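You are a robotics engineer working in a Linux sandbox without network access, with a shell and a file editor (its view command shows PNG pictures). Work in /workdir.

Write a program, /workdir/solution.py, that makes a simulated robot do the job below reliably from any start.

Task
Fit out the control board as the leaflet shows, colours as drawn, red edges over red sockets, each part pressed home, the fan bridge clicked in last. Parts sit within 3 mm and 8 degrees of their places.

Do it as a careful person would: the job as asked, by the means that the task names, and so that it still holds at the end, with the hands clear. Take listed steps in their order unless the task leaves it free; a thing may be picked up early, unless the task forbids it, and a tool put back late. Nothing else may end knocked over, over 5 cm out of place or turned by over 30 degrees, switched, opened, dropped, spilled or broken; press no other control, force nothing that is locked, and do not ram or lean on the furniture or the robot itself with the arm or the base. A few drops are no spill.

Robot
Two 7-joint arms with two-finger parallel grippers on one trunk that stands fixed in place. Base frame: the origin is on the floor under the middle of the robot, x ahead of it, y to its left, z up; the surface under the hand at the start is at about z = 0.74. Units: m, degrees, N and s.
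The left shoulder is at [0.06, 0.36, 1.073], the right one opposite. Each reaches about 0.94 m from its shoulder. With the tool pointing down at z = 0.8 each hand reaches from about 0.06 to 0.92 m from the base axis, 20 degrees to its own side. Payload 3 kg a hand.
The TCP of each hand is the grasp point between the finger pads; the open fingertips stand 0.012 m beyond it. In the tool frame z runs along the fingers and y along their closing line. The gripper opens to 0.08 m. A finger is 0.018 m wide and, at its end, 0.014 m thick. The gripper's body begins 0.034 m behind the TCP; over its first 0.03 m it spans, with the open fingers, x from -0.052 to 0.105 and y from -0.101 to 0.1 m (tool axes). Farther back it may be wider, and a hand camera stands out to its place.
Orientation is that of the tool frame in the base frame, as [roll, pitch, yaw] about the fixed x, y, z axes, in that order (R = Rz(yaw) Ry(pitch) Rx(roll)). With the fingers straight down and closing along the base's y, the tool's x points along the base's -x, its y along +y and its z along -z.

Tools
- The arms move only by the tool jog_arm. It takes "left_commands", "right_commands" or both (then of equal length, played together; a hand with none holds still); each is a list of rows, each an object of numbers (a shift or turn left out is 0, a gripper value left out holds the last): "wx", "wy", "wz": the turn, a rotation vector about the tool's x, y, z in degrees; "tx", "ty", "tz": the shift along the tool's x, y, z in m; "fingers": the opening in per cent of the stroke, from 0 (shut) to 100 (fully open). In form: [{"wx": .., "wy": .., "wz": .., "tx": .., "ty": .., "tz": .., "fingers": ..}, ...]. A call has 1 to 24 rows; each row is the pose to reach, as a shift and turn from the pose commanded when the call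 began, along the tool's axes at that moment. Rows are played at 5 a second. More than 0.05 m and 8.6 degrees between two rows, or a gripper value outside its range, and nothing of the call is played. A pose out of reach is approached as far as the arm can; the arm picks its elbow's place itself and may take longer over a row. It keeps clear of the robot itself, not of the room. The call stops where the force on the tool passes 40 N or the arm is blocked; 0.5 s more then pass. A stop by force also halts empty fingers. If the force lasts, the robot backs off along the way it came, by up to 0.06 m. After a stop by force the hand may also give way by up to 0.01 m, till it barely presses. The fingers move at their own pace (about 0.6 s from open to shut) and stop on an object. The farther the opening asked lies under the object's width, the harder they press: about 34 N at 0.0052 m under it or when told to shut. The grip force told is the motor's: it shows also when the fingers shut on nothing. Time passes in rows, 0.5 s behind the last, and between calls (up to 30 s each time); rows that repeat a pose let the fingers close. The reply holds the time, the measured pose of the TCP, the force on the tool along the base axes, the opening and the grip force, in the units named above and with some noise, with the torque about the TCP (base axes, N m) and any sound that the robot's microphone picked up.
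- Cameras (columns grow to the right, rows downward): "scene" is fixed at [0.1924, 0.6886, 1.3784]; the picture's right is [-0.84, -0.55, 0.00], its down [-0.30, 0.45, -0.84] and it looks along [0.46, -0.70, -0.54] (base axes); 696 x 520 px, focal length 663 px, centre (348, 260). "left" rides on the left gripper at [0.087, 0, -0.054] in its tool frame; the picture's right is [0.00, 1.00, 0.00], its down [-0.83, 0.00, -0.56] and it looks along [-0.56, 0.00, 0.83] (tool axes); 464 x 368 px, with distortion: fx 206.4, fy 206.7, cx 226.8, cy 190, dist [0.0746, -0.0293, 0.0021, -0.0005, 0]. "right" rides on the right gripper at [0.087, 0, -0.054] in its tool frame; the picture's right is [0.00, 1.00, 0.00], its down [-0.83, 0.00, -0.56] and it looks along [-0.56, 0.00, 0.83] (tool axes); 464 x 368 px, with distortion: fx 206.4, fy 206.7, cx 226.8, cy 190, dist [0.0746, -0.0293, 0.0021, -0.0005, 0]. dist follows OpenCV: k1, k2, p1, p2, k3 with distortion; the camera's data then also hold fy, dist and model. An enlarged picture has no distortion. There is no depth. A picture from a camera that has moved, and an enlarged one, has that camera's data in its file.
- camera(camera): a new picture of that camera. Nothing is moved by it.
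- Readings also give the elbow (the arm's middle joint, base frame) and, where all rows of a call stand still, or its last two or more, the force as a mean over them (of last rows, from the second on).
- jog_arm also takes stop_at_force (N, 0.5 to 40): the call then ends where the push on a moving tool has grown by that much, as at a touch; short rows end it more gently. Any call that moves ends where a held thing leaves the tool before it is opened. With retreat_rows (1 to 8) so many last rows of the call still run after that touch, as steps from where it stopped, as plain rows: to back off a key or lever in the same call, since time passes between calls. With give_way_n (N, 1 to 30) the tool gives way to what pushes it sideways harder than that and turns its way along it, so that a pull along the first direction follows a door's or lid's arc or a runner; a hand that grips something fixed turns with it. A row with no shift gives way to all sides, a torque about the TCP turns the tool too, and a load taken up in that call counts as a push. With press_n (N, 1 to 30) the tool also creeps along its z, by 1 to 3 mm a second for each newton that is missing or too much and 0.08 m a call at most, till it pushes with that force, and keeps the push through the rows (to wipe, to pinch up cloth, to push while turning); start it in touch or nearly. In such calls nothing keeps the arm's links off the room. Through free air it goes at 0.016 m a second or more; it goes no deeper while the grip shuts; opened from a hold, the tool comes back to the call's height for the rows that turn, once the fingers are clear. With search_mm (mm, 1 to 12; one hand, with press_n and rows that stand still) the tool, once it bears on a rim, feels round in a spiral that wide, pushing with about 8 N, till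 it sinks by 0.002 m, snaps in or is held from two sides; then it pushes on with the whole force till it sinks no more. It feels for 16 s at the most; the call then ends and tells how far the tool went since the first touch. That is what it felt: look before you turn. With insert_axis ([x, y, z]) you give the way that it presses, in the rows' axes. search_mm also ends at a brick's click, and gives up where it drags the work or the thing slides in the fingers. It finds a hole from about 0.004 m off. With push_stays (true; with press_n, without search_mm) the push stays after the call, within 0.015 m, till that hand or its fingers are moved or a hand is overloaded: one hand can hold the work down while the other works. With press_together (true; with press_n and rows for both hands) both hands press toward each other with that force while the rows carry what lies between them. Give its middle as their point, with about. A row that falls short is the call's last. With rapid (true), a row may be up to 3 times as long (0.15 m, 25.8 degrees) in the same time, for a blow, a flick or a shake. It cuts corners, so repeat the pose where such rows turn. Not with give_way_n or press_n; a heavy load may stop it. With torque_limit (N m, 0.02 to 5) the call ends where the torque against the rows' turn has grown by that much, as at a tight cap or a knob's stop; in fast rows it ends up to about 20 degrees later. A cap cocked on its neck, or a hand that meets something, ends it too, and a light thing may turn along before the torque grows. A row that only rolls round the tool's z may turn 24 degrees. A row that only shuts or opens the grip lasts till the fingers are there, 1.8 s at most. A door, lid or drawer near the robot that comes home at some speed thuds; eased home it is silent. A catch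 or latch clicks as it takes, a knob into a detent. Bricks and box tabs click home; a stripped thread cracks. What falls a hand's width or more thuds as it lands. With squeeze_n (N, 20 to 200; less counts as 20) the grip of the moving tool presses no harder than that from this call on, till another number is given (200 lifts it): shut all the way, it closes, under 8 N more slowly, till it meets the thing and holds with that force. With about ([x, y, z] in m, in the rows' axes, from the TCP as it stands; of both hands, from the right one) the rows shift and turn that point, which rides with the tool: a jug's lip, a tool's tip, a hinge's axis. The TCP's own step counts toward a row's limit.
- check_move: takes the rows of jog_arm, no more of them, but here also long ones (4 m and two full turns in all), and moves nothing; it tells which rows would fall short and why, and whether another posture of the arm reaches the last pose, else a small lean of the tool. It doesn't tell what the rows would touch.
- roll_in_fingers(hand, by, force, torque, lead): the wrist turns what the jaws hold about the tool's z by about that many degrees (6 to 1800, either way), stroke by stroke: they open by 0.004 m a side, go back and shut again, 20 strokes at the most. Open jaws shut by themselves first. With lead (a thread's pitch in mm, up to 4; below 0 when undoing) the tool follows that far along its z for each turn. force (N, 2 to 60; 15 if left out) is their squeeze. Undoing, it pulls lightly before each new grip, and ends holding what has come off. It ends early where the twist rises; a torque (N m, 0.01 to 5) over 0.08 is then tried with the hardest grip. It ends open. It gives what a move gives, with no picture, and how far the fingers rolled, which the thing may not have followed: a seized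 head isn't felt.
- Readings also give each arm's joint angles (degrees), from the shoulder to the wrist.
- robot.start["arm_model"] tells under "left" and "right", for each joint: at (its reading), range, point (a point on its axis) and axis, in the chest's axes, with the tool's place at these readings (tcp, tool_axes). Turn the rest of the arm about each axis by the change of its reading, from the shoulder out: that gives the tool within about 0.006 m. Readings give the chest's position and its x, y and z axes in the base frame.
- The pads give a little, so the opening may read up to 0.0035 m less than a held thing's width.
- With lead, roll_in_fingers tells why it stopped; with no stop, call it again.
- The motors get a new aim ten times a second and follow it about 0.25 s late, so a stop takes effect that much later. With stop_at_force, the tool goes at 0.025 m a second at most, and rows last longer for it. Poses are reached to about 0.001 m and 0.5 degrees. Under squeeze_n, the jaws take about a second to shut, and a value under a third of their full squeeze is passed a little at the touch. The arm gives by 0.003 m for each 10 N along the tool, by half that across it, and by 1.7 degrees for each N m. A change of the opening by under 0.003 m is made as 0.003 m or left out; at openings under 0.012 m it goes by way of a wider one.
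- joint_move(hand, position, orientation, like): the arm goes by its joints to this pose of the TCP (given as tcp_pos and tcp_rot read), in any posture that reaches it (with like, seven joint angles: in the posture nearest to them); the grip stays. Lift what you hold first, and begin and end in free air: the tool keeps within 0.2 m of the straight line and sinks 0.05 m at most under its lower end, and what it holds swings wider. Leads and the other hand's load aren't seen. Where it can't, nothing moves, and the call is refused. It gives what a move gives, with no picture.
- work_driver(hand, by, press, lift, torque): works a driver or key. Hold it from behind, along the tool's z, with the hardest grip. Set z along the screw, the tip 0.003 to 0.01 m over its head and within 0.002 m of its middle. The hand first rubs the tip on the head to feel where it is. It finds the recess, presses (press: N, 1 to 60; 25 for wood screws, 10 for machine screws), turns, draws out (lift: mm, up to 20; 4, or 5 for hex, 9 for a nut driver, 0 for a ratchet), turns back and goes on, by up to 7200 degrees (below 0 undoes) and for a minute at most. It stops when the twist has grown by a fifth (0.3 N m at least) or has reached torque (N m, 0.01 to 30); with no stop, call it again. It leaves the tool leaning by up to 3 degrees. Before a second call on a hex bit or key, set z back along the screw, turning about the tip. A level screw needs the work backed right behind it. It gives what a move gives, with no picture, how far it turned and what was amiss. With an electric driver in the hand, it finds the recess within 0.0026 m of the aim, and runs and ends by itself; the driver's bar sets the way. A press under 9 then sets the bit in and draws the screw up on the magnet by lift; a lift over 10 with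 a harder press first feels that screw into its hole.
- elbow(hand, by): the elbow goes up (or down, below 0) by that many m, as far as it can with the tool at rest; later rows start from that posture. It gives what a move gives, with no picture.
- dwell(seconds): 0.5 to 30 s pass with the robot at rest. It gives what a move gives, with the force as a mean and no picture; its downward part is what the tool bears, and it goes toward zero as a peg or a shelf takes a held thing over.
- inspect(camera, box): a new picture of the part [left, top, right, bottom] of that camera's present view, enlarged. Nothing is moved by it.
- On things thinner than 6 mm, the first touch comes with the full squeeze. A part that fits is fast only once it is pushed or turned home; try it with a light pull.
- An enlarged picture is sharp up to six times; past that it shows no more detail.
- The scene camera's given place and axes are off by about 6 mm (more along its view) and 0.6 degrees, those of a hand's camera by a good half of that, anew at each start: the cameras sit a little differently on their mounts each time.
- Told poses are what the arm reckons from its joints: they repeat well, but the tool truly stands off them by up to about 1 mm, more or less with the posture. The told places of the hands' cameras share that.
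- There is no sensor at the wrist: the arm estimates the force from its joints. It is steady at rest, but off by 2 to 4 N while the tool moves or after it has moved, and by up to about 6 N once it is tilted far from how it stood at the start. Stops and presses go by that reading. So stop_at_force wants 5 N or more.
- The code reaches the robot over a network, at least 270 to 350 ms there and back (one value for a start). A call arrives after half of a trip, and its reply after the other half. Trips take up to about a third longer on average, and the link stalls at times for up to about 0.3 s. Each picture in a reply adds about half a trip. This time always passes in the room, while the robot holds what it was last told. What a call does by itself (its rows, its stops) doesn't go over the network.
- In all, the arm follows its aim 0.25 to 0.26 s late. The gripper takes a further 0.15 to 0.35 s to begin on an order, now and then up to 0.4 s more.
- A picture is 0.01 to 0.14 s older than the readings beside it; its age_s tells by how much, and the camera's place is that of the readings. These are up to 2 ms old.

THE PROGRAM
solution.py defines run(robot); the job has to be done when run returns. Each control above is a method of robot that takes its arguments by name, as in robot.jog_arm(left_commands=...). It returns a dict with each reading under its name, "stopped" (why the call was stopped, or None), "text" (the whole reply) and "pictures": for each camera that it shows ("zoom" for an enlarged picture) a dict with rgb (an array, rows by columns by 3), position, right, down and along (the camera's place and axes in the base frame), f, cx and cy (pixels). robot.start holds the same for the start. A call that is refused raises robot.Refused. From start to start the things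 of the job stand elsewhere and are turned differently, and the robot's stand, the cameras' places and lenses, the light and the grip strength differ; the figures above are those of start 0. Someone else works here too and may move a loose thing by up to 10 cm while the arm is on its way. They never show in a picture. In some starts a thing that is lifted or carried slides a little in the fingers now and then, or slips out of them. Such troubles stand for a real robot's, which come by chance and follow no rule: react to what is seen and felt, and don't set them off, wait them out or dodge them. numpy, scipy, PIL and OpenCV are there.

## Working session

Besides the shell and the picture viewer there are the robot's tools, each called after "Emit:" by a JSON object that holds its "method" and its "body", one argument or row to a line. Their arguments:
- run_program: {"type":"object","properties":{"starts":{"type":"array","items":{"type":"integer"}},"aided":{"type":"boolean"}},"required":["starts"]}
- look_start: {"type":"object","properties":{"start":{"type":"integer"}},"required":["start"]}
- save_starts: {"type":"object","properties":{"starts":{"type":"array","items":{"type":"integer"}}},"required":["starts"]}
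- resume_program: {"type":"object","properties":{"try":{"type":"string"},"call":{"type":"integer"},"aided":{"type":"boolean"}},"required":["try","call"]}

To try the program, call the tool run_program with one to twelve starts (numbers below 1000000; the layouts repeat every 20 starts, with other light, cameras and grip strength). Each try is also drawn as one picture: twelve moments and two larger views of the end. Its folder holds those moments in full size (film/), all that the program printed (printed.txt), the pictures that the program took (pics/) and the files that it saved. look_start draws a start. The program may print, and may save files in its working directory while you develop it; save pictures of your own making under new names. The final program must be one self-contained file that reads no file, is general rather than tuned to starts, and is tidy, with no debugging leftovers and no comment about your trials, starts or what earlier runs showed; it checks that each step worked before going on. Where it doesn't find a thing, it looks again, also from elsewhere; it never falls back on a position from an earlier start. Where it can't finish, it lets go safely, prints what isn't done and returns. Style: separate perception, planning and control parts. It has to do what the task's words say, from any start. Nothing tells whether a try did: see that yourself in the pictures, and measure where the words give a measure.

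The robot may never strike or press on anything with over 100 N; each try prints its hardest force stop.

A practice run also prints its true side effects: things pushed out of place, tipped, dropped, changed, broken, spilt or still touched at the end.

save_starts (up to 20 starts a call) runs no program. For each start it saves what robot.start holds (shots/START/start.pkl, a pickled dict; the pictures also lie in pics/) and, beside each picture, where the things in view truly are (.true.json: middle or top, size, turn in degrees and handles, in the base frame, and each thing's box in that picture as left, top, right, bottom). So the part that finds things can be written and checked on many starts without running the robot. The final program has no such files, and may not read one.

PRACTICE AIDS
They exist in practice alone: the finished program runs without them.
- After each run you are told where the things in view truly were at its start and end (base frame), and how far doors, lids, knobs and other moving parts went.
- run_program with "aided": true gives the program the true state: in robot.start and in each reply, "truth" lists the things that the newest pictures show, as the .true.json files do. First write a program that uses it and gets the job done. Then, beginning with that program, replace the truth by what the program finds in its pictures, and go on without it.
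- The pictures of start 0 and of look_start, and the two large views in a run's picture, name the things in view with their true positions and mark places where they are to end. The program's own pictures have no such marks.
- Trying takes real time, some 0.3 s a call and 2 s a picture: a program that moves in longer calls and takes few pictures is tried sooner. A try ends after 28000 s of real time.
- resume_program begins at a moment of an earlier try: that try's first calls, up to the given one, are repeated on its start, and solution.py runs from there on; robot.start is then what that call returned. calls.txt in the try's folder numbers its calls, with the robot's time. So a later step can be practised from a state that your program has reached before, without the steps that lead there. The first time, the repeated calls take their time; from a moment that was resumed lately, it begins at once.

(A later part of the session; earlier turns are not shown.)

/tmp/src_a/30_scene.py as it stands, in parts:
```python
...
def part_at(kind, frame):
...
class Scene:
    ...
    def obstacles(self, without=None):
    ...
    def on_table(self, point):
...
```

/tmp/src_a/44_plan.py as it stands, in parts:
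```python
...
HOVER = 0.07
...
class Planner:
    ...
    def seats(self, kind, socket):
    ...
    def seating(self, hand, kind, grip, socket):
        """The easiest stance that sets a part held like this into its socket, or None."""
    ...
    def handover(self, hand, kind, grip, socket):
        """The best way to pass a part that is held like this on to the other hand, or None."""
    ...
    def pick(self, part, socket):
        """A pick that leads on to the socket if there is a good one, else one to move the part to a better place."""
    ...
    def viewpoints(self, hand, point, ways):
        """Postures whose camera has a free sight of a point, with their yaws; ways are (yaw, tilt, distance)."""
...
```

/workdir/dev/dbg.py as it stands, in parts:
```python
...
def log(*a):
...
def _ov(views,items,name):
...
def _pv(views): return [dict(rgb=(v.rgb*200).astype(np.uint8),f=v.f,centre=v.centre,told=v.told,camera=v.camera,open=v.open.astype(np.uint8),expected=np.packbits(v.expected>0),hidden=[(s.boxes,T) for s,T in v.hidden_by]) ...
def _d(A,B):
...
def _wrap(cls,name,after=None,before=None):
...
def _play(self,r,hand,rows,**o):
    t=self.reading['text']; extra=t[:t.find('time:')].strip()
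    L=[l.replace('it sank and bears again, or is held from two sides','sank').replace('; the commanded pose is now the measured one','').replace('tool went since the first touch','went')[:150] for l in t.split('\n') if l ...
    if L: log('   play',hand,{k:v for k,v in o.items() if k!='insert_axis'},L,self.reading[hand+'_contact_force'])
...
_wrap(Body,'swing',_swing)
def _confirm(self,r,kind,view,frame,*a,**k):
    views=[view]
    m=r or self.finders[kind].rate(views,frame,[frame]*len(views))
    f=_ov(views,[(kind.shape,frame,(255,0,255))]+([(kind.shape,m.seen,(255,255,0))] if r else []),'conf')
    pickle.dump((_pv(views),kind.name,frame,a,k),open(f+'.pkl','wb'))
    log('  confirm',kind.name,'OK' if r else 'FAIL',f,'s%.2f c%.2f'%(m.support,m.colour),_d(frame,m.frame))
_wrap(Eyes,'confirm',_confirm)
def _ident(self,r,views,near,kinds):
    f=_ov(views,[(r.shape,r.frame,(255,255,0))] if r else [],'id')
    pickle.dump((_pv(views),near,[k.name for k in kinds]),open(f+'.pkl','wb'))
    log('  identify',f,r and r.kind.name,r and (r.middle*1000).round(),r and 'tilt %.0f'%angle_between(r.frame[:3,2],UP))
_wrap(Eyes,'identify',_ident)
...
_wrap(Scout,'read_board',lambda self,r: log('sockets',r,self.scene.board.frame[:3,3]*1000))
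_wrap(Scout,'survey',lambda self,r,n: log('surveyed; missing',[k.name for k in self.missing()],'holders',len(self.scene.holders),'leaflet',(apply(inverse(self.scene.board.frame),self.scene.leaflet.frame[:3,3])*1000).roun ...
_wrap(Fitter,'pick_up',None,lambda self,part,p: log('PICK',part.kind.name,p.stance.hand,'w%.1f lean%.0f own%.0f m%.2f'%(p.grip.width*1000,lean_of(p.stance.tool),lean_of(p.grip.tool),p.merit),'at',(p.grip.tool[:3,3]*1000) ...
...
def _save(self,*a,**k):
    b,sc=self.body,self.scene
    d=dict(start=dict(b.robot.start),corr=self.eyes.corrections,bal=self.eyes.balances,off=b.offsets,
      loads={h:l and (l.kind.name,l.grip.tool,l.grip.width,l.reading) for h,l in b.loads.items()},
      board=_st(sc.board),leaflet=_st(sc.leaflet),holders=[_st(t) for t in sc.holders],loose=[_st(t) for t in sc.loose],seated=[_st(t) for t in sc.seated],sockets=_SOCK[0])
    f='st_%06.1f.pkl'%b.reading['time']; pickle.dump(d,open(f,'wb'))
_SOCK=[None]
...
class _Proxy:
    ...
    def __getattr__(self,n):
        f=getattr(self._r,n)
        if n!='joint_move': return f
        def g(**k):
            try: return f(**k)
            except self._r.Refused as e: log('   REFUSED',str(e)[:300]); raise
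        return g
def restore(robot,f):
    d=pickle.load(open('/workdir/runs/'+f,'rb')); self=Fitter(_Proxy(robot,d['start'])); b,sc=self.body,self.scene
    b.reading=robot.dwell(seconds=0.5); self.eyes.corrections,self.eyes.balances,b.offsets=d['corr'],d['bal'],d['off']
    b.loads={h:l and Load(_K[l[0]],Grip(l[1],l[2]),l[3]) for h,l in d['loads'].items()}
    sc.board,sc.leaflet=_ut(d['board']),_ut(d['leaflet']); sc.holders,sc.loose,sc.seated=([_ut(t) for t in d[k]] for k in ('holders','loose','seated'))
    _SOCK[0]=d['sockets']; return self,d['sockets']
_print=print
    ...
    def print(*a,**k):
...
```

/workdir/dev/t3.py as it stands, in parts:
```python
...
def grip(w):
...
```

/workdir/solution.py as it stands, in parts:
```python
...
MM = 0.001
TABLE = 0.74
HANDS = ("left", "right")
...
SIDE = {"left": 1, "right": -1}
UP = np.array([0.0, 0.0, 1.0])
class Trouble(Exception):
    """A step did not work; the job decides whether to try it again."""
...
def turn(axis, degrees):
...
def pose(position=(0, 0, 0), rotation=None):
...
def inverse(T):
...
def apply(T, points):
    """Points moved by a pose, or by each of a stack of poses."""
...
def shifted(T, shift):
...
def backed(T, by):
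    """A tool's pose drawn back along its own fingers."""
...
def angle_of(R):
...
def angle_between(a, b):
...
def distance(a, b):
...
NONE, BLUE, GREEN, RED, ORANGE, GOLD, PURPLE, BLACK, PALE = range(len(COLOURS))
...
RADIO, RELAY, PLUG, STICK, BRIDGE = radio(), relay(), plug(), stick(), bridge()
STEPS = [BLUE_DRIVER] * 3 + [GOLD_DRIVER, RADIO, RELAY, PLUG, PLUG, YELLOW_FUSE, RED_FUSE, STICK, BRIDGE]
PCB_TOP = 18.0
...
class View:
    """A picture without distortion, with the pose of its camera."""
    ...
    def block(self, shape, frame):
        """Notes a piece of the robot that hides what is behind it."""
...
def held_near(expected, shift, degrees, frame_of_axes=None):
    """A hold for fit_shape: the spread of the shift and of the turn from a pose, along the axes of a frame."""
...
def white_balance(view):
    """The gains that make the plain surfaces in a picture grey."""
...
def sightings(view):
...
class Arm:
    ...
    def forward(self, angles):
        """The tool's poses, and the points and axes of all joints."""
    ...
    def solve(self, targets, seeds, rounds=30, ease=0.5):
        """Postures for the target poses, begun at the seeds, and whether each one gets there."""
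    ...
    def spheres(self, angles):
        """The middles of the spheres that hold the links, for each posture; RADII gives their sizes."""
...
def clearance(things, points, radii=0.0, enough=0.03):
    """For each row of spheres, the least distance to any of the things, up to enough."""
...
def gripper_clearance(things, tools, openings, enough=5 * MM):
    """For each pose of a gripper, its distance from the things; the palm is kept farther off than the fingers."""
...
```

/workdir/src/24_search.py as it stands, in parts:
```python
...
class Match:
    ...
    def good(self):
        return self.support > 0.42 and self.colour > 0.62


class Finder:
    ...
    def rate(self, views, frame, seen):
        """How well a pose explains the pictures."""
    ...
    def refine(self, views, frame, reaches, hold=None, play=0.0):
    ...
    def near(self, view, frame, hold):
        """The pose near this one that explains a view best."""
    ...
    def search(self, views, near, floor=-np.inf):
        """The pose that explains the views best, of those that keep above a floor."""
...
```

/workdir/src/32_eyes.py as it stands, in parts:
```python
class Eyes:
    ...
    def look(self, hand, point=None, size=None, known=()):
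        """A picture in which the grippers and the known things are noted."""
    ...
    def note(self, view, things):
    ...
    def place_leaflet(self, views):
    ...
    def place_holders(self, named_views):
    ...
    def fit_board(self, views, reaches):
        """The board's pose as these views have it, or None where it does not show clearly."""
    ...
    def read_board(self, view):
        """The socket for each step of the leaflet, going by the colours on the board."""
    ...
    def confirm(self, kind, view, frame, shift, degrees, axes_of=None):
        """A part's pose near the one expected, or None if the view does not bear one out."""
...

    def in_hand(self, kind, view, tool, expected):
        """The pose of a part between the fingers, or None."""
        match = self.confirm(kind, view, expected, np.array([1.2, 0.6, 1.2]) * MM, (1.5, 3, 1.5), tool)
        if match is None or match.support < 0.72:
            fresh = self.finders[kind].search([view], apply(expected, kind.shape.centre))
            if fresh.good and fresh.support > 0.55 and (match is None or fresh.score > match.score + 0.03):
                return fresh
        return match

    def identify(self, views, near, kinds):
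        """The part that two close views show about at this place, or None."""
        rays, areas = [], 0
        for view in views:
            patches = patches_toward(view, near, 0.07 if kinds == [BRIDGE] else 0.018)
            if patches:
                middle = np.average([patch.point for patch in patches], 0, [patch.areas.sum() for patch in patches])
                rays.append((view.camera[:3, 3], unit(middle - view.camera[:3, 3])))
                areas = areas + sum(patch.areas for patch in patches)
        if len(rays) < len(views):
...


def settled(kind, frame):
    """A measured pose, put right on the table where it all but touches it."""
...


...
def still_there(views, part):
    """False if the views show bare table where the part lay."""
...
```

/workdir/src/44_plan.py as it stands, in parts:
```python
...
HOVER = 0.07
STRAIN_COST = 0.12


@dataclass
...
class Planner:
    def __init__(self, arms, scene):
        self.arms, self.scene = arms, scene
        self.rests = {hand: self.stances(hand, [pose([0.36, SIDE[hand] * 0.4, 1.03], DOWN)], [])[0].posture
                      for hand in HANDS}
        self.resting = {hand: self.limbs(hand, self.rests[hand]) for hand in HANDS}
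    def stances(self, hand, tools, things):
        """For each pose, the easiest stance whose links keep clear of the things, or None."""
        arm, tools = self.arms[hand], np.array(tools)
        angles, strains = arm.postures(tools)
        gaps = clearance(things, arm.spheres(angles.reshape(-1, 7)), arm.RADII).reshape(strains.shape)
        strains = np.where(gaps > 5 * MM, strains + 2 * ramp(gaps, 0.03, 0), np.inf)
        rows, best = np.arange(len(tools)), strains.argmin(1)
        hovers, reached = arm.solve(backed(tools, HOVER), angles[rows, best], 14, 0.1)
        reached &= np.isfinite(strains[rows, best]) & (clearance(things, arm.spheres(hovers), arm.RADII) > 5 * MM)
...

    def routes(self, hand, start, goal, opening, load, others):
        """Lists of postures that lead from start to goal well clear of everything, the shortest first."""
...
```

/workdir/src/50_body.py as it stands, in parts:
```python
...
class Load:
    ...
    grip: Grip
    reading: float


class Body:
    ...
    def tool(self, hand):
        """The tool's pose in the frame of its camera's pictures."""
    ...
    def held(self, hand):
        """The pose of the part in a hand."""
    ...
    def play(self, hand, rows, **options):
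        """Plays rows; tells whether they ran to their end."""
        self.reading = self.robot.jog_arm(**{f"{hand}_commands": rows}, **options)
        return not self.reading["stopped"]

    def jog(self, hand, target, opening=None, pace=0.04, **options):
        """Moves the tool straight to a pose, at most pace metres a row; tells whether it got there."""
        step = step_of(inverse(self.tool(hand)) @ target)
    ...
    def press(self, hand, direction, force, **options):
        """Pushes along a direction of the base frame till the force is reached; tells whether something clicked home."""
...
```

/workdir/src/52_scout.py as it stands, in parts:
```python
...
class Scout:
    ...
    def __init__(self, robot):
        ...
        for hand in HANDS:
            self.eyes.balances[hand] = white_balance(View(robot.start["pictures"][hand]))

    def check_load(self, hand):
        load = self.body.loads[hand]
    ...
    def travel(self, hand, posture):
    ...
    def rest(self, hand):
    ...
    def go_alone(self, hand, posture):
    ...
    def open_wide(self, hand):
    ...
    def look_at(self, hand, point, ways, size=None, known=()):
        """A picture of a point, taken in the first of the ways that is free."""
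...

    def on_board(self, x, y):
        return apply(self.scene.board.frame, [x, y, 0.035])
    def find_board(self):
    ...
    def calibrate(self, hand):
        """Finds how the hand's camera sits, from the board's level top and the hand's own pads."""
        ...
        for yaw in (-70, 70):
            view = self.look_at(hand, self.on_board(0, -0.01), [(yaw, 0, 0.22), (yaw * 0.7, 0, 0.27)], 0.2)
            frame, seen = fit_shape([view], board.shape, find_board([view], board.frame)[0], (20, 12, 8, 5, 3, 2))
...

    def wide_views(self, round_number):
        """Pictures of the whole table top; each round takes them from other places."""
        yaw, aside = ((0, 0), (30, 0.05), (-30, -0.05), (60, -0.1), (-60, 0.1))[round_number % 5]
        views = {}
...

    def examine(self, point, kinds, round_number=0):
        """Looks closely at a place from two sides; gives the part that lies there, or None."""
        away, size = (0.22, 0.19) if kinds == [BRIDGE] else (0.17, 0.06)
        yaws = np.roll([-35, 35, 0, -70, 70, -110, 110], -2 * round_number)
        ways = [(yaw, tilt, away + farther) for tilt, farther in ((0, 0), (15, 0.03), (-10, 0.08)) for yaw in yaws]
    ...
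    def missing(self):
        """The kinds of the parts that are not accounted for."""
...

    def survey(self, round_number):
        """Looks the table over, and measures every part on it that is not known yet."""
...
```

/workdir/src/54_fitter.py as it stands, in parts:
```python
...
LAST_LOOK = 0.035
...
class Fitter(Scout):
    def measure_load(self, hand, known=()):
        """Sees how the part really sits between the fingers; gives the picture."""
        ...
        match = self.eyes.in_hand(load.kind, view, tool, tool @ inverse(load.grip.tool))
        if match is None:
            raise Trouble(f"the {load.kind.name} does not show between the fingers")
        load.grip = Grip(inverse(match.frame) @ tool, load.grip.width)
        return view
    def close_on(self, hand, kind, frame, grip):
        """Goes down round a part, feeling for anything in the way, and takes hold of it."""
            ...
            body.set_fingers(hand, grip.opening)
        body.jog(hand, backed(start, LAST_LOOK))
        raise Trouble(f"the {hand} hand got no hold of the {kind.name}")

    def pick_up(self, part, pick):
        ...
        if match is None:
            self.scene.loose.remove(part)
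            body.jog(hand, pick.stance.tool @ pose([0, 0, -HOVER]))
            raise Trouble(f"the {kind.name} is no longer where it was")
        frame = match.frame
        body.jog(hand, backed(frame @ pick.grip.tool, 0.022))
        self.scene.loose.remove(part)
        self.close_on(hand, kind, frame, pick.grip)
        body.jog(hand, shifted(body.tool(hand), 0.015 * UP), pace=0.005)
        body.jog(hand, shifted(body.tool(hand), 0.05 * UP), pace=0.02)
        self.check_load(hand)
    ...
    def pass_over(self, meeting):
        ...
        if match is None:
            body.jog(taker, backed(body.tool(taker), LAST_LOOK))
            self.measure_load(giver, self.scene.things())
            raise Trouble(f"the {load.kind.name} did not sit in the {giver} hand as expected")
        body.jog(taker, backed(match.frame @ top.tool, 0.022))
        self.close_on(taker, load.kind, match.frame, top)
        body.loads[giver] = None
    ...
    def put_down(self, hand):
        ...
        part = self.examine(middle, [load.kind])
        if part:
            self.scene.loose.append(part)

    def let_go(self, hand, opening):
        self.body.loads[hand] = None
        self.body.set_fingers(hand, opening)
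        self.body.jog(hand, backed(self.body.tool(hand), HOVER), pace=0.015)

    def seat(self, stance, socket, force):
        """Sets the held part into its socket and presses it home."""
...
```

```bash
cd /workdir; cp -r src /tmp/src_b; python - <<'E'
def sub(f,a,b,n=1):
    s=open(f).read(); assert a in s,(f,a); open(f,'w').write(s.replace(a,b,n))
def between(f,a,b,new):
    s=open(f).read(); i=s.index(a); j=s.index(b,i) if b else len(s); open(f,'w').write(s[:i]+new+s[j:])

sub('src/24_search.py','return self.support > 0.42 and self.colour > 0.62','return min(self.support, self.colour) > 0.42 and self.support + self.colour > 1.12')
between('src/32_eyes.py','    def in_hand(','    def identify(','''    def in_hand(self, kind, view, tool, expected):
        """The pose of a part between the fingers, also where it has slid or turned there, or None."""
        def hold(frame):
            return held_near(frame, np.array([1.2, 0.6, 1.2]) * MM, np.array([1.5, 3, 1.5]), tool)

        finder = self.finders[kind]
        best = finder.near(view, expected, hold(expected))
        if best.support < 0.7:
            slides = [tool @ pose(np.array([x, 0, z]) * MM, turn("y", by)) @ inverse(tool) @ expected
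                      for x, z in ((0, 0), (5, 0), (-5, 0), (0, 5), (0, -5)) for by in (0, -15, 15, -35, 35)]
            rivals = [finder.refine([view], frame, (20, 14, 9, 6, 4, 3, 2), hold(frame)) for frame in slides]
            rival = max(rivals + [finder.search([view], apply(expected, kind.shape.centre))], key=lambda match: match.score)
            if rival.score > best.score + 0.03 and rival.support > max(best.support, 0.5):
                best = rival
        return best if best.good else None

''')

between('src/44_plan.py','    def routes(',None,'''    def level_way(self, hand, start, goal, height, farthest):
        """Stops that take the tool along a straight line, raised to a height and drawn in to a farthest x."""
        arm = self.arms[hand]
        ends = arm.forward([start, goal])[0][:, :3, 3]
        count = int(max(np.abs(goal - start).max() / (0.8 * LEG), distance(*ends) / 0.22)) + 2
        seeds, line = np.linspace(start, goal, count), np.linspace(*ends, count)
        tools = arm.forward(seeds)[0]
        tools[:, :3, 3] = np.clip(line, [-1, -1, TABLE + height], [farthest, 1, 2])
        postures, reached = arm.solve(tools, seeds, 20, 0.1)
        reached[[0, -1]] &= np.linalg.norm(tools[[0, -1], :3, 3] - ends, axis=1) > 0.01
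        return list(postures[reached])

    def routes(self, hand, start, goal, opening, load, others):
        """Lists of postures that lead from start to goal well clear of everything; a load goes low over the table."""
        arm, things = self.arms[hand], self.scene.obstacles() + others

        def gaps(postures):
            tools = arm.forward(postures)[0]
            gap = np.minimum(gripper_clearance(things, tools, opening, 0.03),
                             clearance(things, arm.spheres(postures), arm.RADII))
            if load:
                skin = load.kind.shape.skin(8 * MM)
                gap = np.minimum(gap, clearance(things, apply(tools @ inverse(load.grip.tool), skin)))
            return gap, tools[:, :3, 3]

        ends, places = gaps(np.array([start, goal]))
        middle = self.scene.board.frame[0, 3] if self.scene.board else 0.6
        ways = [(height, middle + out) for height in ((0.07, 0.11, 0.15, 0.2) if load else (0.2,)) + (0.28, 0.36)
                for out in (1, 0, -0.1)]
        for stops in itertools.chain([] if load else [[]], (self.level_way(hand, start, goal, *way) for way in ways),
                                     [[self.rests[hand]]]):
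            legs = list(zip([start] + stops, stops + [goal]))
            gap, path = gaps(np.concatenate([np.linspace(a, b, int(np.abs(b - a).max() / 0.07) + 6) for a, b in legs]))
            allowed = (ends - 3 * MM) + 0.12 * np.linalg.norm(path[:, None] - places, axis=2)
            if (gap >= np.minimum(allowed.min(1), 0.022)).all():
                yield [stop for a, b in legs for stop in np.linspace(a, b, int(np.abs(b - a).max() / LEG) + 2)[1:]]
''')
sub('src/44_plan.py','STRAIN_COST = 0.12\n','STRAIN_COST = 0.12\nLEG = np.radians(90)\n')
sub('src/44_plan.py','''        self.arms, self.scene = arms, scene
''','''        self.arms, self.scene = arms, scene
        self.failed = []
''')
sub('src/44_plan.py','''        """For each pose, the easiest stance whose links keep clear of the things, or None."""''','''        """For each pose, the easiest stance whose links keep clear of the things, or None.

        A pose near one at which something has failed counts as a hard one.
        """''')
sub('src/44_plan.py','''        rows, best = np.arange(len(tools)), strains.argmin(1)
''','''        for failed in self.failed:
            strains[np.abs((tools - failed)[:, :3] * [1, 1, 1, 10]).max((1, 2)) < 0.3] += 5
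        rows, best = np.arange(len(tools)), strains.argmin(1)
''')

sub('src/50_body.py','''    reading: float
''','''    reading: float
    tries: int = 0
''')
sub('src/50_body.py','''        self.reading = self.robot.jog_arm(**{f"{hand}_commands": rows}, **options)
''','''        try:
            self.reading = self.robot.jog_arm(**{f"{hand}_commands": rows}, **options)
        except self.robot.Refused as refusal:
            raise Trouble(f"a move of the {hand} hand was refused: {refusal}") from None
''')

sub('src/52_scout.py','''            self.eyes.balances[hand] = white_balance(View(robot.start["pictures"][hand]))
''','''            self.eyes.balances[hand] = white_balance(View(robot.start["pictures"][hand]))
        self.surveys, self.unsure = 0, True
''')
sub('src/52_scout.py','''                self.body.loads[hand] = None
                raise''','''                self.body.loads[hand], self.unsure = None, True
                raise''')
sub('src/52_scout.py','def wide_views(self, round_number):','def wide_views(self):')
sub('src/52_scout.py','each round takes them','each survey takes them')
sub('src/52_scout.py','[round_number % 5]','[self.surveys % 5]')
sub('src/52_scout.py','def examine(self, point, kinds, round_number=0):','def examine(self, point, kinds):')
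sub('src/52_scout.py','-2 * round_number)','-2 * self.surveys)')
between('src/52_scout.py','    def survey(',None,'''    def follow_up(self, views):
        """Examines what the views show and nothing known accounts for, while a part is missing."""
        scene, tried = self.scene, []
        for view in views:
            self.eyes.note(view, scene.things())
        while self.missing() and len(tried) < 30:
            patches = [patch for view in views for patch in sightings(view) if scene.on_table(patch.point)
                       and (patch.vivid > 15e-6 or not scene.on_board(patch.point))
                       and all(distance(patch.point, point) > 0.012 for point in tried)]
            if not patches:
                break
            patch = max(patches, key=lambda patch: (patch.vivid > 15e-6, patch.point[1] < scene.board.frame[1, 3],
                                                    patch.vivid))
            large = patch.length > 0.06 and patch.areas[ORANGE] > 600e-6
            kinds = [kind for kind in set(self.missing()) if (kind is BRIDGE) == large]
            tried.append(patch.point)
            raised = 0.012 * large + PCB_TOP * MM * scene.on_board(patch.point)
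            part = self.examine(patch.point + raised * UP, kinds) if kinds else None
            if part:
                scene.loose.append(part)
                for view in views:
                    self.eyes.note(view, [part])

    def survey(self):
        """Looks the table over, then the board, and measures every part there that is not known yet."""
        named = self.wide_views()
        views = sum(named.values(), [])
        self.eyes.place_leaflet(named.get("middle", []))
        self.eyes.place_holders(named)
        self.scene.loose = [part for part in self.scene.loose if still_there(views, part)]
        self.follow_up(views)
        for hand in HANDS:
            ways = [(yaw * SIDE[hand], 15, away) for yaw in np.roll([40, -20, 70], self.surveys) for away in (0.27, 0.33)]
            point = self.on_board(-0.05 * SIDE[hand], 0.01)
            if self.missing() and self.planner.viewpoints(hand, point, ways):
                self.follow_up([self.look_at(hand, point, ways, 0.22)])
        self.surveys, self.unsure = self.surveys + 1, False
''')
s=open('src/52_scout.py').read().replace('self.on_board(','self.over_board(').replace('def on_board(','def over_board('); open('src/52_scout.py','w').write(s)
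open('src/30_scene.py','a').write('''
    def on_board(self, point):
        return bool((np.abs(apply(inverse(self.board.frame), point)[:2]) < [0.1, 0.07]).all())
''')

between('src/54_fitter.py','    def seat(self',None,'''    def sits(self, hand, kind, seat):
        """Whether a look from where the hand is shows the part in its place."""
        middle = apply(seat, kind.shape.centre)
        view = self.eyes.look(hand, None if kind is BRIDGE else middle, 0.06, self.scene.things())
        match = self.eyes.confirm(kind, view, seat, np.array([0.7, 0.7, 1.5]) * MM, 2)
        return match is not None and in_place(match.frame, seat)

    def seat(self, stance, socket):
        """Sets the held part into its socket and presses it home."""
        body, hand = self.body, stance.hand
        load = body.loads[hand]
        kind, depth = load.kind, -load.kind.shape.low[2]
        self.go_alone(hand, stance.hover)
        body.jog(hand, shifted(stance.tool, (depth + 0.014) * UP), pace=0.02)
        self.check_load(hand)
        self.measure_load(hand, self.scene.things())
        view = self.eyes.look(hand, None, None, self.scene.seated)
        view.block(kind.shape, body.held(hand))
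        board = self.eyes.fit_board([view], (16, 10, 8, 5, 4, 3, 2, 2))
        as_seen = np.eye(4) if board is None else board @ inverse(self.scene.board.frame)
        seat = as_seen @ min(self.planner.seats(kind, socket), key=lambda seat: angle_of(inverse(seat) @ body.held(hand)))
        if angle_of(inverse(seat) @ body.held(hand)) > 12:
            body.jog(hand, shifted(body.tool(hand), 0.04 * UP), pace=0.02)
            raise Trouble(f"the {kind.name} has turned in the fingers")
        above = shifted(seat @ load.grip.tool, (depth + 0.004) * UP)
        body.jog(hand, above, pace=0.01)
        self.check_load(hand)
        self.note("above", seat, hand)
        clicked = body.press(hand, -UP, 25 if load.tries == 1 else 30, search_mm=3)
        self.note("search", seat, hand)
        if not clicked:
            body.jog(hand, shifted(body.tool(hand), (depth + 0.006) * UP), pace=0.003)
            body.jog(hand, shifted(above, 0.04 * UP), pace=0.02)
            self.check_load(hand)
            self.measure_load(hand, self.scene.things())
            raise Trouble(f"the {kind.name} did not click home")
        self.let_go(hand, load.grip.opening - 2 * MM)
        if not self.sits(hand, kind, seat):
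            for posture, _ in self.planner.viewpoints(hand, seat[:3, 3], [(yaw, 0, 0.2) for yaw in (0, 50, -50)]):
                self.travel(hand, posture)
                self.open_wide(hand)
                if self.sits(hand, kind, seat):
                    break
            else:
                self.unsure = True
                raise Trouble(f"the {kind.name} clicked, but does not show in its place")
        self.scene.seated.append(part_at(kind, inverse(as_seen) @ seat))

    def fetch(self, kind, socket):
        """Picks up the part of this kind that lies best."""
        if self.unsure:
            self.survey()
        picks = [(part, self.planner.pick(part, socket)) for part in self.scene.loose if part.kind is kind]
        picks = [(part, pick) for part, pick in picks if pick]
        if not picks:
            self.unsure = True
            raise Trouble(f"no {kind.name} is within reach")
        self.pick_up(*max(picks, key=lambda pair: pair[1].merit))

    def advance(self, kind, socket):
        """Does the next thing that brings a part of this kind toward its socket."""
        hand = next((hand for hand in HANDS if self.body.loads[hand]), None)
        if hand is None:
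            return self.fetch(kind, socket)
        load = self.body.loads[hand]
        load.tries += 1
        if load.tries <= 3:
            stance = self.planner.seating(hand, kind, load.grip, socket)
            if stance:
                return self.seat(stance, socket)
            meeting = self.planner.handover(hand, kind, load.grip, socket)
            if meeting:
                return self.pass_over(meeting)
        return self.put_down(hand)

    def fit(self, kind, socket):
        """Carries out one step of the leaflet."""
        done, troubles = len(self.scene.seated), 0
        for _ in range(40):
            try:
                self.advance(kind, socket)
            except Trouble as trouble:
                print(f"{trouble}; trying again")
                troubles += 1
            if len(self.scene.seated) > done:
                return
            if troubles == 12:
                break
        raise Trouble(f"the {kind.name} could not be fitted")

    def withdraw(self):
        """Lays down what is still held, and takes both hands away from the work."""
        for action in (self.put_down, self.rest):
            for hand in HANDS:
                try:
                    if action == self.rest or self.body.loads[hand]:
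                        action(hand)
                except Trouble as trouble:
                    print(trouble)


# ======================================================================================
# The job
# ======================================================================================

def run(robot):
    fitter = Fitter(robot)
    try:
        fitter.find_board()
        for hand in HANDS:
            fitter.calibrate(hand)
        for kind, socket in zip(STEPS, fitter.read_board()):
            fitter.fit(kind, socket)
    except Trouble as trouble:
        print(f"Stopped: {trouble}")
    fitter.withdraw()
    undone = [kind.name for kind in STEPS[len(fitter.scene.seated):]]
    print(f"Not fitted: {', '.join(undone)}" if undone else "All parts are fitted.")
''')
sub('src/54_fitter.py','''            self.scene.loose.remove(part)
            body.jog(hand, pick.stance.tool @ pose([0, 0, -HOVER]))
''','''            body.jog(hand, backed(pick.stance.tool, HOVER))
''')
sub('src/54_fitter.py','''        if match is None:
            body.jog(hand, backed(pick.stance.tool, HOVER))
''','''        self.scene.loose.remove(part)
        self.unsure = True
        if match is None:
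            body.jog(hand, backed(pick.stance.tool, HOVER))
''')
sub('src/54_fitter.py','''        self.scene.loose.remove(part)
        self.close_on(hand, kind, frame, pick.grip)
''','''        self.close_on(hand, kind, frame, pick.grip)
        self.unsure = False
''')
sub('src/54_fitter.py','''        body.jog(hand, backed(start, LAST_LOOK))
''','''        body.jog(hand, backed(start, LAST_LOOK))
        self.planner.failed.append(frame @ grip.tool)
''')
sub('src/54_fitter.py','''            body.jog(taker, backed(body.tool(taker), LAST_LOOK))
            self.measure_load(giver, self.scene.things())
''','''            body.jog(taker, backed(body.tool(taker), LAST_LOOK))
            self.planner.failed.append(meeting.taker.tool)
            self.rest(taker)
            self.measure_load(giver, self.scene.things())
''')
sub('src/54_fitter.py','''        if part:
            self.scene.loose.append(part)
''','''        self.unsure = part is None
        if part:
            self.scene.loose.append(part)
''')
sub('src/32_eyes.py','def settled(','''def in_place(frame, seat):
    return distance(frame[:3, 3], seat[:3, 3]) < 2.6 * MM and angle_of(inverse(seat) @ frame) < 7


def settled(''')

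sub('dev/dbg.py',"_wrap(Scout,'survey',lambda self,r,n:","_wrap(Scout,'survey',lambda self,r:")
sub('dev/dbg.py',"lambda self,n: log('SURVEY',n))","lambda self: log('SURVEY',self.surveys))")
sub('dev/dbg.py',"and 'joints allow' not in l]","and 'joints allow' not in l and 'head pan' not in l and not l.startswith('truth')]")
between('dev/dbg.py','def _confirm(','def _ident(','''_TN={'blue':'stepper driver','gold':'stepper driver','radi':'radio module','rela':'relay','term':'terminal plug','red ':'blade fuse','yell':'blade fuse','firm':'firmware stick','fan ':'fan bridge'}
_TR=[None]
def _truth(kind,frame):
    if not _TR[0]: return ''
    c=apply(frame,kind.shape.centre); L=[t for t in _TR[0] if t['name']==_TN[kind.name[:4]] and 'centre' in t]
    if not L: return 'T none'
    t=min(L,key=lambda t:distance(t['centre'],c)); return 'T err %s tilt %s/%.0f'%(((c-t['centre'])*1000).round(1),t.get('tilt',0),angle_between(frame[:3,2],UP))
def _report(what,self,r,kind,view,frame,a):
    m=r or self.finders[kind].rate([view],frame,[frame])
    f=_ov([view],[(kind.shape,frame,(255,0,255))]+([(kind.shape,m.seen,(255,255,0))] if r else []),what)
    pickle.dump((_pv([view]),kind.name,frame,a,{}),open(f+'.pkl','wb'))
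    log('  '+what,'OK' if r else 'FAIL',f[:4],'s%.2f c%.2f'%(m.support,m.colour),_d(frame,m.frame),_truth(kind,m.frame))
_wrap(Eyes,'confirm',lambda self,r,kind,view,frame,*a: _report('conf',self,r,kind,view,frame,a))
_wrap(Eyes,'in_hand',lambda self,r,kind,view,tool,frame: _report('hand',self,r,kind,view,frame,(tool,)))
''')
sub('dev/dbg.py',"r and 'tilt %.0f'%angle_between(r.frame[:3,2],UP))","r and (_truth(r.kind,r.frame) or 'tilt %.0f'%angle_between(r.frame[:3,2],UP)))")
sub('dev/dbg.py',"""        if n!='joint_move': return f
        def g(**k):
            try: return f(**k)
""","""        if n=='Refused': return f
        def g(**k):
            try:
                r=f(**k)
                if r.get('truth') and r.get('pictures'): _TR[0]=r['truth']['things'] if isinstance(r['truth'],dict) else r['truth']
                if n=='joint_move' and 'heard' in r['text']: log('   swing',[l for l in r['text'].split('\\n') if 'heard' in l])
                return r
""")
sub('dev/dbg.py',"sockets=_SOCK[0])","sockets=_SOCK[0],unsure=self.unsure,surveys=self.surveys)")
sub('dev/dbg.py',"    _SOCK[0]=d['sockets']; return","    self.unsure,self.surveys=d.get('unsure',False),d.get('surveys',1)\n    _SOCK[0]=d['sockets']; return")
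E
cat > dev/xr.py <<'E'
def _run(robot):
    fitter,sockets=restore(robot,open('/workdir/dev/resume.txt').read().strip())
    try:
        for kind,socket in list(zip(STEPS,sockets))[len(fitter.scene.seated):][:_COUNT]: fitter.fit(kind,socket)
    except Trouble as t: print('Stopped',t)
    fitter.withdraw()
_COUNT=12
E
dev/build.sh dev/dbg.py; python -c "
import ast;ast.parse(open('solution.py').read())"
```

```text
(no output)
```

Emit:
{"method": "run_program", "body": {
  "starts": [4,5,8,7,9,12],
  "aided": true
}}

```text
start 4: the program ran to its end; ended at 1006 s after 544 calls; force stops 0; side effects: none; picture: runs/016_start4/film.png
truly, at the start (base frame, m): stepper driver middle [0.369, 0.056, 0.749], turned -60.0 degrees; terminal plug middle [0.373, -0.151, 0.747], turned -54.0 degrees; relay middle [0.29, -0.156, 0.748], turned -21.0 degrees; stepper driver middle [0.317, 0.094, 0.749], turned 5.0 degrees; terminal plug middle [0.465, 0.081, 0.747], turned -140.0 degrees; stepper driver middle [0.344, 0.286, 0.749], turned 100.0 degrees; blade fuse middle [0.333, -0.25, 0.756], turned -80.0 degrees; stepper driver middle [0.274, -0.075, 0.749], turned -155.0 degrees; firmware stick middle [0.35, -0.352, 0.766], turned -80.0 degrees; radio module middle [0.376, -0.067, 0.75], turned 114.0 degrees; blade fuse middle [0.397, -0.291, 0.756], turned -80.0 degrees; fan bridge middle [0.496, -0.304, 0.763], turned -94.0 degrees; parts holder middle [0.465, 0.185, 0.746], turned -90.0 degrees; parts holder middle [0.369, -0.296, 0.748], turned -80.0 degrees; leaflet middle [0.714, -0.104, 0.873], turned -90.0 degrees
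truly, at the end (base frame, m): stepper driver middle [0.525, -0.066, 0.772], turned -90.0 degrees; terminal plug middle [0.433, 0.026, 0.77], turned -90.0 degrees; relay middle [0.483, 0.012, 0.775], turned -90.0 degrees; stepper driver middle [0.525, -0.002, 0.771], turned -90.0 degrees; terminal plug middle [0.432, -0.012, 0.77], turned -90.0 degrees; stepper driver middle [0.525, -0.098, 0.771], turned -89.0 degrees; blade fuse middle [0.436, -0.092, 0.77], turned -91.0 degrees; stepper driver middle [0.525, -0.034, 0.771], turned -90.0 degrees; firmware stick middle [0.455, -0.131, 0.781], turned -90.0 degrees; radio module middle [0.481, -0.09, 0.769], turned -90.0 degrees; blade fuse middle [0.436, -0.054, 0.77], turned -91.0 degrees; fan bridge middle [0.525, -0.05, 0.781], turned -90.0 degrees; parts holder middle [0.369, -0.296, 0.748], turned -80.0 degrees; parts holder middle [0.465, 0.185, 0.746], turned -90.0 degrees
the blue stepper driver did not click home; trying again
the terminal plug slipped out of the fingers; trying again
the terminal plug slipped out of the fingers; trying again
All parts are fitted.

start 5: the program ran to its end; ended at 862 s after 452 calls; force stops 0; side effects: none; picture: runs/016_start5/film.png
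truly, at the start (base frame, m): stepper driver middle [0.442, 0.191, 0.749], turned 51.0 degrees; terminal plug middle [0.751, 0.215, 0.747], turned 9.0 degrees; relay middle [0.67, 0.294, 0.748], turned -7.0 degrees; stepper driver middle [0.509, 0.07, 0.751], turned 90.0 degrees; terminal plug middle [0.446, 0.135, 0.747], turned 81.0 degrees; stepper driver middle [0.449, 0.312, 0.749], turned 159.0 degrees; blade fuse middle [0.46, -0.192, 0.756], turned -115.0 degrees; stepper driver middle [0.387, 0.035, 0.749], turned 143.0 degrees; firmware stick middle [0.416, -0.286, 0.766], turned -115.0 degrees; radio module middle [0.681, -0.025, 0.75], turned -78.0 degrees; blade fuse middle [0.488, -0.263, 0.756], turned -115.0 degrees; fan bridge middle [0.683, -0.35, 0.763], turned 140.0 degrees; parts holder middle [0.565, 0.185, 0.746], turned -90.0 degrees; parts holder middle [0.463, -0.251, 0.748], turned -115.0 degrees; leaflet middle [0.83, -0.041, 0.873], turned -96.0 degrees; folded teal t-shirt middle [0.594, 0.638, 0.769], turned -89.0 degrees
truly, at the end (base frame, m): stepper driver middle [0.625, -0.066, 0.771], turned -90.0 degrees; terminal plug middle [0.532, 0.026, 0.77], turned -90.0 degrees; relay middle [0.583, 0.012, 0.775], turned -90.0 degrees; stepper driver middle [0.625, -0.002, 0.771], turned -90.0 degrees; terminal plug middle [0.533, -0.012, 0.77], turned -90.0 degrees; stepper driver middle [0.625, -0.098, 0.771], turned -90.0 degrees; blade fuse middle [0.536, -0.092, 0.77], turned -90.0 degrees; stepper driver middle [0.625, -0.034, 0.771], turned -90.0 degrees; firmware stick middle [0.555, -0.131, 0.781], turned -90.0 degrees; radio module middle [0.581, -0.09, 0.769], turned -90.0 degrees; blade fuse middle [0.536, -0.054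, 0.77], turned -89.0 degrees; fan bridge middle [0.625, -0.05, 0.781], turned -90.0 degrees; parts holder middle [0.463, -0.251, 0.748], turned -115.0 degrees; parts holder middle [0.565, 0.185, 0.746], turned -90.0 degrees
the fan bridge did not click home; trying again
the fan bridge did not click home; trying again
All parts are fitted.

start 8: the program ran to its end; ended at 1145 s after 594 calls; force stops 0; side effects: none; picture: runs/016_start8/film.png
truly, at the start (base frame, m): stepper driver middle [0.385, 0.13, 0.749], turned 4.0 degrees; terminal plug middle [0.658, 0.158, 0.747], turned -19.0 degrees; relay middle [0.443, -0.015, 0.748], turned 160.0 degrees; stepper driver middle [0.473, 0.04, 0.749], turned 10.0 degrees; terminal plug middle [0.709, 0.257, 0.747], turned -177.0 degrees; stepper driver middle [0.462, 0.164, 0.749], turned 150.0 degrees; blade fuse middle [0.401, -0.211, 0.756], turned -75.0 degrees; stepper driver middle [0.567, -0.478, 0.749], turned 165.0 degrees; firmware stick middle [0.428, -0.312, 0.766], turned -75.0 degrees; radio module middle [0.436, -0.13, 0.75], turned 163.0 degrees; blade fuse middle [0.469, -0.247, 0.756], turned -75.0 degrees; fan bridge middle [0.692, -0.382, 0.763], turned 2.0 degrees; parts holder middle [0.565, 0.185, 0.746], turned -90.0 degrees; parts holder middle [0.441, -0.254, 0.748], turned -75.0 degrees; leaflet middle [0.805, -0.059, 0.873], turned -83.0 degrees
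truly, at the end (base frame, m): stepper driver middle [0.625, -0.066, 0.771], turned -90.0 degrees; terminal plug middle [0.533, -0.012, 0.77], turned -90.0 degrees; relay middle [0.583, 0.012, 0.775], turned -90.0 degrees; stepper driver middle [0.625, -0.034, 0.771], turned -90.0 degrees; terminal plug middle [0.532, 0.026, 0.77], turned -90.0 degrees; stepper driver middle [0.625, -0.098, 0.771], turned -90.0 degrees; blade fuse middle [0.536, -0.092, 0.77], turned -90.0 degrees; stepper driver middle [0.625, -0.002, 0.771], turned -90.0 degrees; firmware stick middle [0.555, -0.131, 0.781], turned -90.0 degrees; radio module middle [0.581, -0.09, 0.769], turned -89.0 degrees; blade fuse middle [0.536, -0.054, 0.77], turned -91.0 degrees; fan bridge middle [0.625, -0.05, 0.781], turned 90.0 degrees; parts holder middle [0.442, -0.254, 0.748], turned -75.0 degrees; parts holder middle [0.565, 0.185, 0.746], turned -90.0 degrees; folded teal t-shirt middle [0.593, 0.638, 0.769], turned -89.0 degrees; folded teal t-shirt middle [0.6, 0.641, 0.749], turned -91.0 degrees
the blue stepper driver is no longer where it was; trying again
the blue stepper driver did not click home; trying again
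the firmware stick did not sit in the right hand as expected; trying again
the firmware stick did not sit in the right hand as expected; trying again
the firmware stick did not sit in the right hand as expected; trying again
All parts are fitted.

start 7: the program ran to its end; ended at 1209 s after 620 calls; force stops 0; side effects: none; picture: runs/016_start7/film.png
truly, at the start (base frame, m): stepper driver middle [0.527, 0.196, 0.749], turned -75.0 degrees; terminal plug middle [0.384, -0.222, 0.747], turned -173.0 degrees; relay middle [0.325, -0.187, 0.748], turned -135.0 degrees; stepper driver middle [0.351, -0.092, 0.749], turned 167.0 degrees; terminal plug middle [0.604, 0.111, 0.747], turned -56.0 degrees; stepper driver middle [0.351, -0.023, 0.749], turned -101.0 degrees; blade fuse middle [0.387, -0.333, 0.756], turned -90.0 degrees; stepper driver middle [0.476, -0.47, 0.749], turned 5.0 degrees; firmware stick middle [0.387, -0.437, 0.766], turned -90.0 degrees; radio module middle [0.342, -0.258, 0.75], turned 104.0 degrees; blade fuse middle [0.443, -0.385, 0.756], turned -90.0 degrees; fan bridge middle [0.541, -0.352, 0.763], turned 82.0 degrees; parts holder middle [0.465, 0.085, 0.746], turned -90.0 degrees; leaflet middle [0.743, -0.172, 0.873], turned -77.0 degrees; parts holder middle [0.415, -0.385, 0.748], turned -90.0 degrees
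truly, at the end (base frame, m): stepper driver middle [0.525, -0.166, 0.772], turned -90.0 degrees; terminal plug middle [0.433, -0.074, 0.77], turned -90.0 degrees; relay middle [0.483, -0.088, 0.775], turned -90.0 degrees; stepper driver middle [0.525, -0.102, 0.771], turned -89.0 degrees; terminal plug middle [0.432, -0.112, 0.77], turned -90.0 degrees; stepper driver middle [0.525, -0.134, 0.771], turned -90.0 degrees; blade fuse middle [0.436, -0.192, 0.77], turned -90.0 degrees; stepper driver middle [0.525, -0.198, 0.771], turned -90.0 degrees; firmware stick middle [0.455, -0.231, 0.78], turned -89.0 degrees; radio module middle [0.481, -0.19, 0.77], turned -90.0 degrees; blade fuse middle [0.436, -0.154, 0.77], turned -90.0 degrees; fan bridge middle [0.525, -0.15, 0.781], turned 90.0 degrees; parts holder middle [0.415, -0.385, 0.748], turned -90.0 degrees; parts holder middle [0.465, 0.085, 0.746], turned -90.0 degrees
the blue stepper driver is no longer where it was; trying again
the blue stepper driver did not sit in the right hand as expected; trying again
the relay slipped out of the fingers; trying again
the yellow fuse does not show between the fingers; trying again
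the yellow fuse does not show between the fingers; trying again
the yellow fuse does not show between the fingers; trying again
the firmware stick did not click home; trying again
the firmware stick did not click home; trying again
the firmware stick did not click home; trying again
the fan bridge did not click home; trying again
All parts are fitted.

start 9: the program ran to its end; ended at 953 s after 491 calls; force stops 0; side effects: none; picture: runs/016_start9/film.png
truly, at the start (base frame, m): stepper driver middle [0.767, 0.101, 0.749], turned 51.0 degrees; terminal plug middle [0.609, 0.098, 0.749], turned 85.0 degrees; relay middle [0.507, -0.144, 0.748], turned 92.0 degrees; stepper driver middle [0.481, 0.21, 0.749], turned 147.0 degrees; terminal plug middle [0.667, 0.205, 0.751], turned 70.0 degrees; stepper driver middle [0.548, -0.03, 0.749], turned -166.0 degrees; blade fuse middle [0.63, -0.283, 0.756], turned -90.0 degrees; stepper driver middle [0.684, -0.211, 0.749], turned -52.0 degrees; firmware stick middle [0.63, -0.387, 0.766], turned -90.0 degrees; radio module middle [0.696, 0.121, 0.75], turned 160.0 degrees; blade fuse middle [0.686, -0.336, 0.756], turned -90.0 degrees; fan bridge middle [0.846, -0.269, 0.763], turned -1.0 degrees; parts holder middle [0.658, -0.335, 0.748], turned -90.0 degrees; parts holder middle [0.605, 0.187, 0.746], turned -101.0 degrees
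truly, at the end (base frame, m): stepper driver middle [0.725, -0.066, 0.772], turned -90.0 degrees; terminal plug middle [0.632, -0.012, 0.771], turned -89.0 degrees; relay middle [0.683, 0.012, 0.775], turned 90.0 degrees; stepper driver middle [0.725, -0.098, 0.771], turned -90.0 degrees; terminal plug middle [0.633, 0.026, 0.77], turned -90.0 degrees; stepper driver middle [0.725, -0.034, 0.771], turned -90.0 degrees; blade fuse middle [0.636, -0.091, 0.77], turned -89.0 degrees; stepper driver middle [0.725, -0.002, 0.771], turned -90.0 degrees; firmware stick middle [0.655, -0.131, 0.78], turned -90.0 degrees; radio module middle [0.681, -0.09, 0.769], turned -90.0 degrees; blade fuse middle [0.636, -0.053, 0.77], turned -90.0 degrees; fan bridge middle [0.725, -0.05, 0.781], turned 90.0 degrees; parts holder middle [0.658, -0.335, 0.748], turned -90.0 degrees; parts holder middle [0.605, 0.187, 0.746], turned -101.0 degrees
the blue stepper driver did not click home; trying again
the terminal plug did not click home; trying again
the fan bridge did not click home; trying again
All parts are fitted.

start 12: the program ran to its end; ended at 2306 s after 1179 calls; force stops 0; side effects: cb driver1 on the floor; picture: runs/016_start12/film.png
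truly, at the start (base frame, m): stepper driver middle [0.487, 0.132, 0.749], turned 75.0 degrees; terminal plug middle [0.431, -0.058, 0.747], turned 30.0 degrees; relay middle [0.701, 0.31, 0.751], turned 71.0 degrees; stepper driver middle [0.703, 0.102, 0.749], turned -159.0 degrees; terminal plug middle [0.492, 0.037, 0.747], turned -8.0 degrees; stepper driver middle [0.482, -0.174, 0.749], turned 67.0 degrees; blade fuse middle [0.525, -0.24, 0.756], turned -90.0 degrees; stepper driver middle [0.517, -0.457, 0.749], turned -118.0 degrees; firmware stick middle [0.524, -0.344, 0.766], turned -90.0 degrees; radio module middle [0.481, -0.096, 0.75], turned 17.0 degrees; blade fuse middle [0.58, -0.293, 0.756], turned -90.0 degrees; fan bridge middle [0.673, -0.311, 0.763], turned -80.0 degrees; parts holder middle [0.651, 0.223, 0.746], turned -93.0 degrees; parts holder middle [0.552, -0.292, 0.748], turned -90.0 degrees
truly, at the end (base frame, m): stepper driver middle [0.487, 0.132, 0.749], turned 75.0 degrees; terminal plug middle [0.431, -0.058, 0.747], turned 30.0 degrees; relay middle [0.701, 0.31, 0.751], turned 71.0 degrees; stepper driver middle [0.675, -0.034, 0.771], turned -90.0 degrees; terminal plug middle [0.492, 0.037, 0.747], turned -8.0 degrees; stepper driver middle [0.13, -0.196, 0.01], turned -6.0 degrees; blade fuse middle [0.525, -0.24, 0.756], turned -90.0 degrees; stepper driver middle [0.675, -0.002, 0.771], turned -90.0 degrees; firmware stick middle [0.524, -0.344, 0.766], turned -90.0 degrees; radio module middle [0.48, -0.095, 0.75], turned 22.0 degrees; blade fuse middle [0.58, -0.293, 0.756], turned -90.0 degrees; fan bridge middle [0.673, -0.311, 0.763], turned -80.0 degrees; parts holder middle [0.552, -0.292, 0.748], turned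 -90.0 degrees; folded teal t-shirt middle [0.643, 0.638, 0.769], turned -89.0 degrees; parts holder middle [0.651, 0.223, 0.746], turned -93.0 degrees
the blue stepper driver slipped out of the fingers; trying again
the blue stepper driver did not click home; trying again
no blue stepper driver is within reach; trying again
no blue stepper driver is within reach; trying again
no blue stepper driver is within reach; trying again
no blue stepper driver is within reach; trying again
no blue stepper driver is within reach; trying again
no blue stepper driver is within reach; trying again
no blue stepper driver is within reach; trying again
no blue stepper driver is within reach; trying again
no blue stepper driver is within reach; trying again
no blue stepper driver is within reach; trying again
no blue stepper driver is within reach; trying again
no blue stepper driver is within reach; trying again
Stopped: the blue stepper driver could not be fitted
Not fitted: blue stepper driver, gold stepper driver, radio module, relay, terminal plug, terminal plug, yellow fuse, red fuse, firmware stick, fan bridge
```

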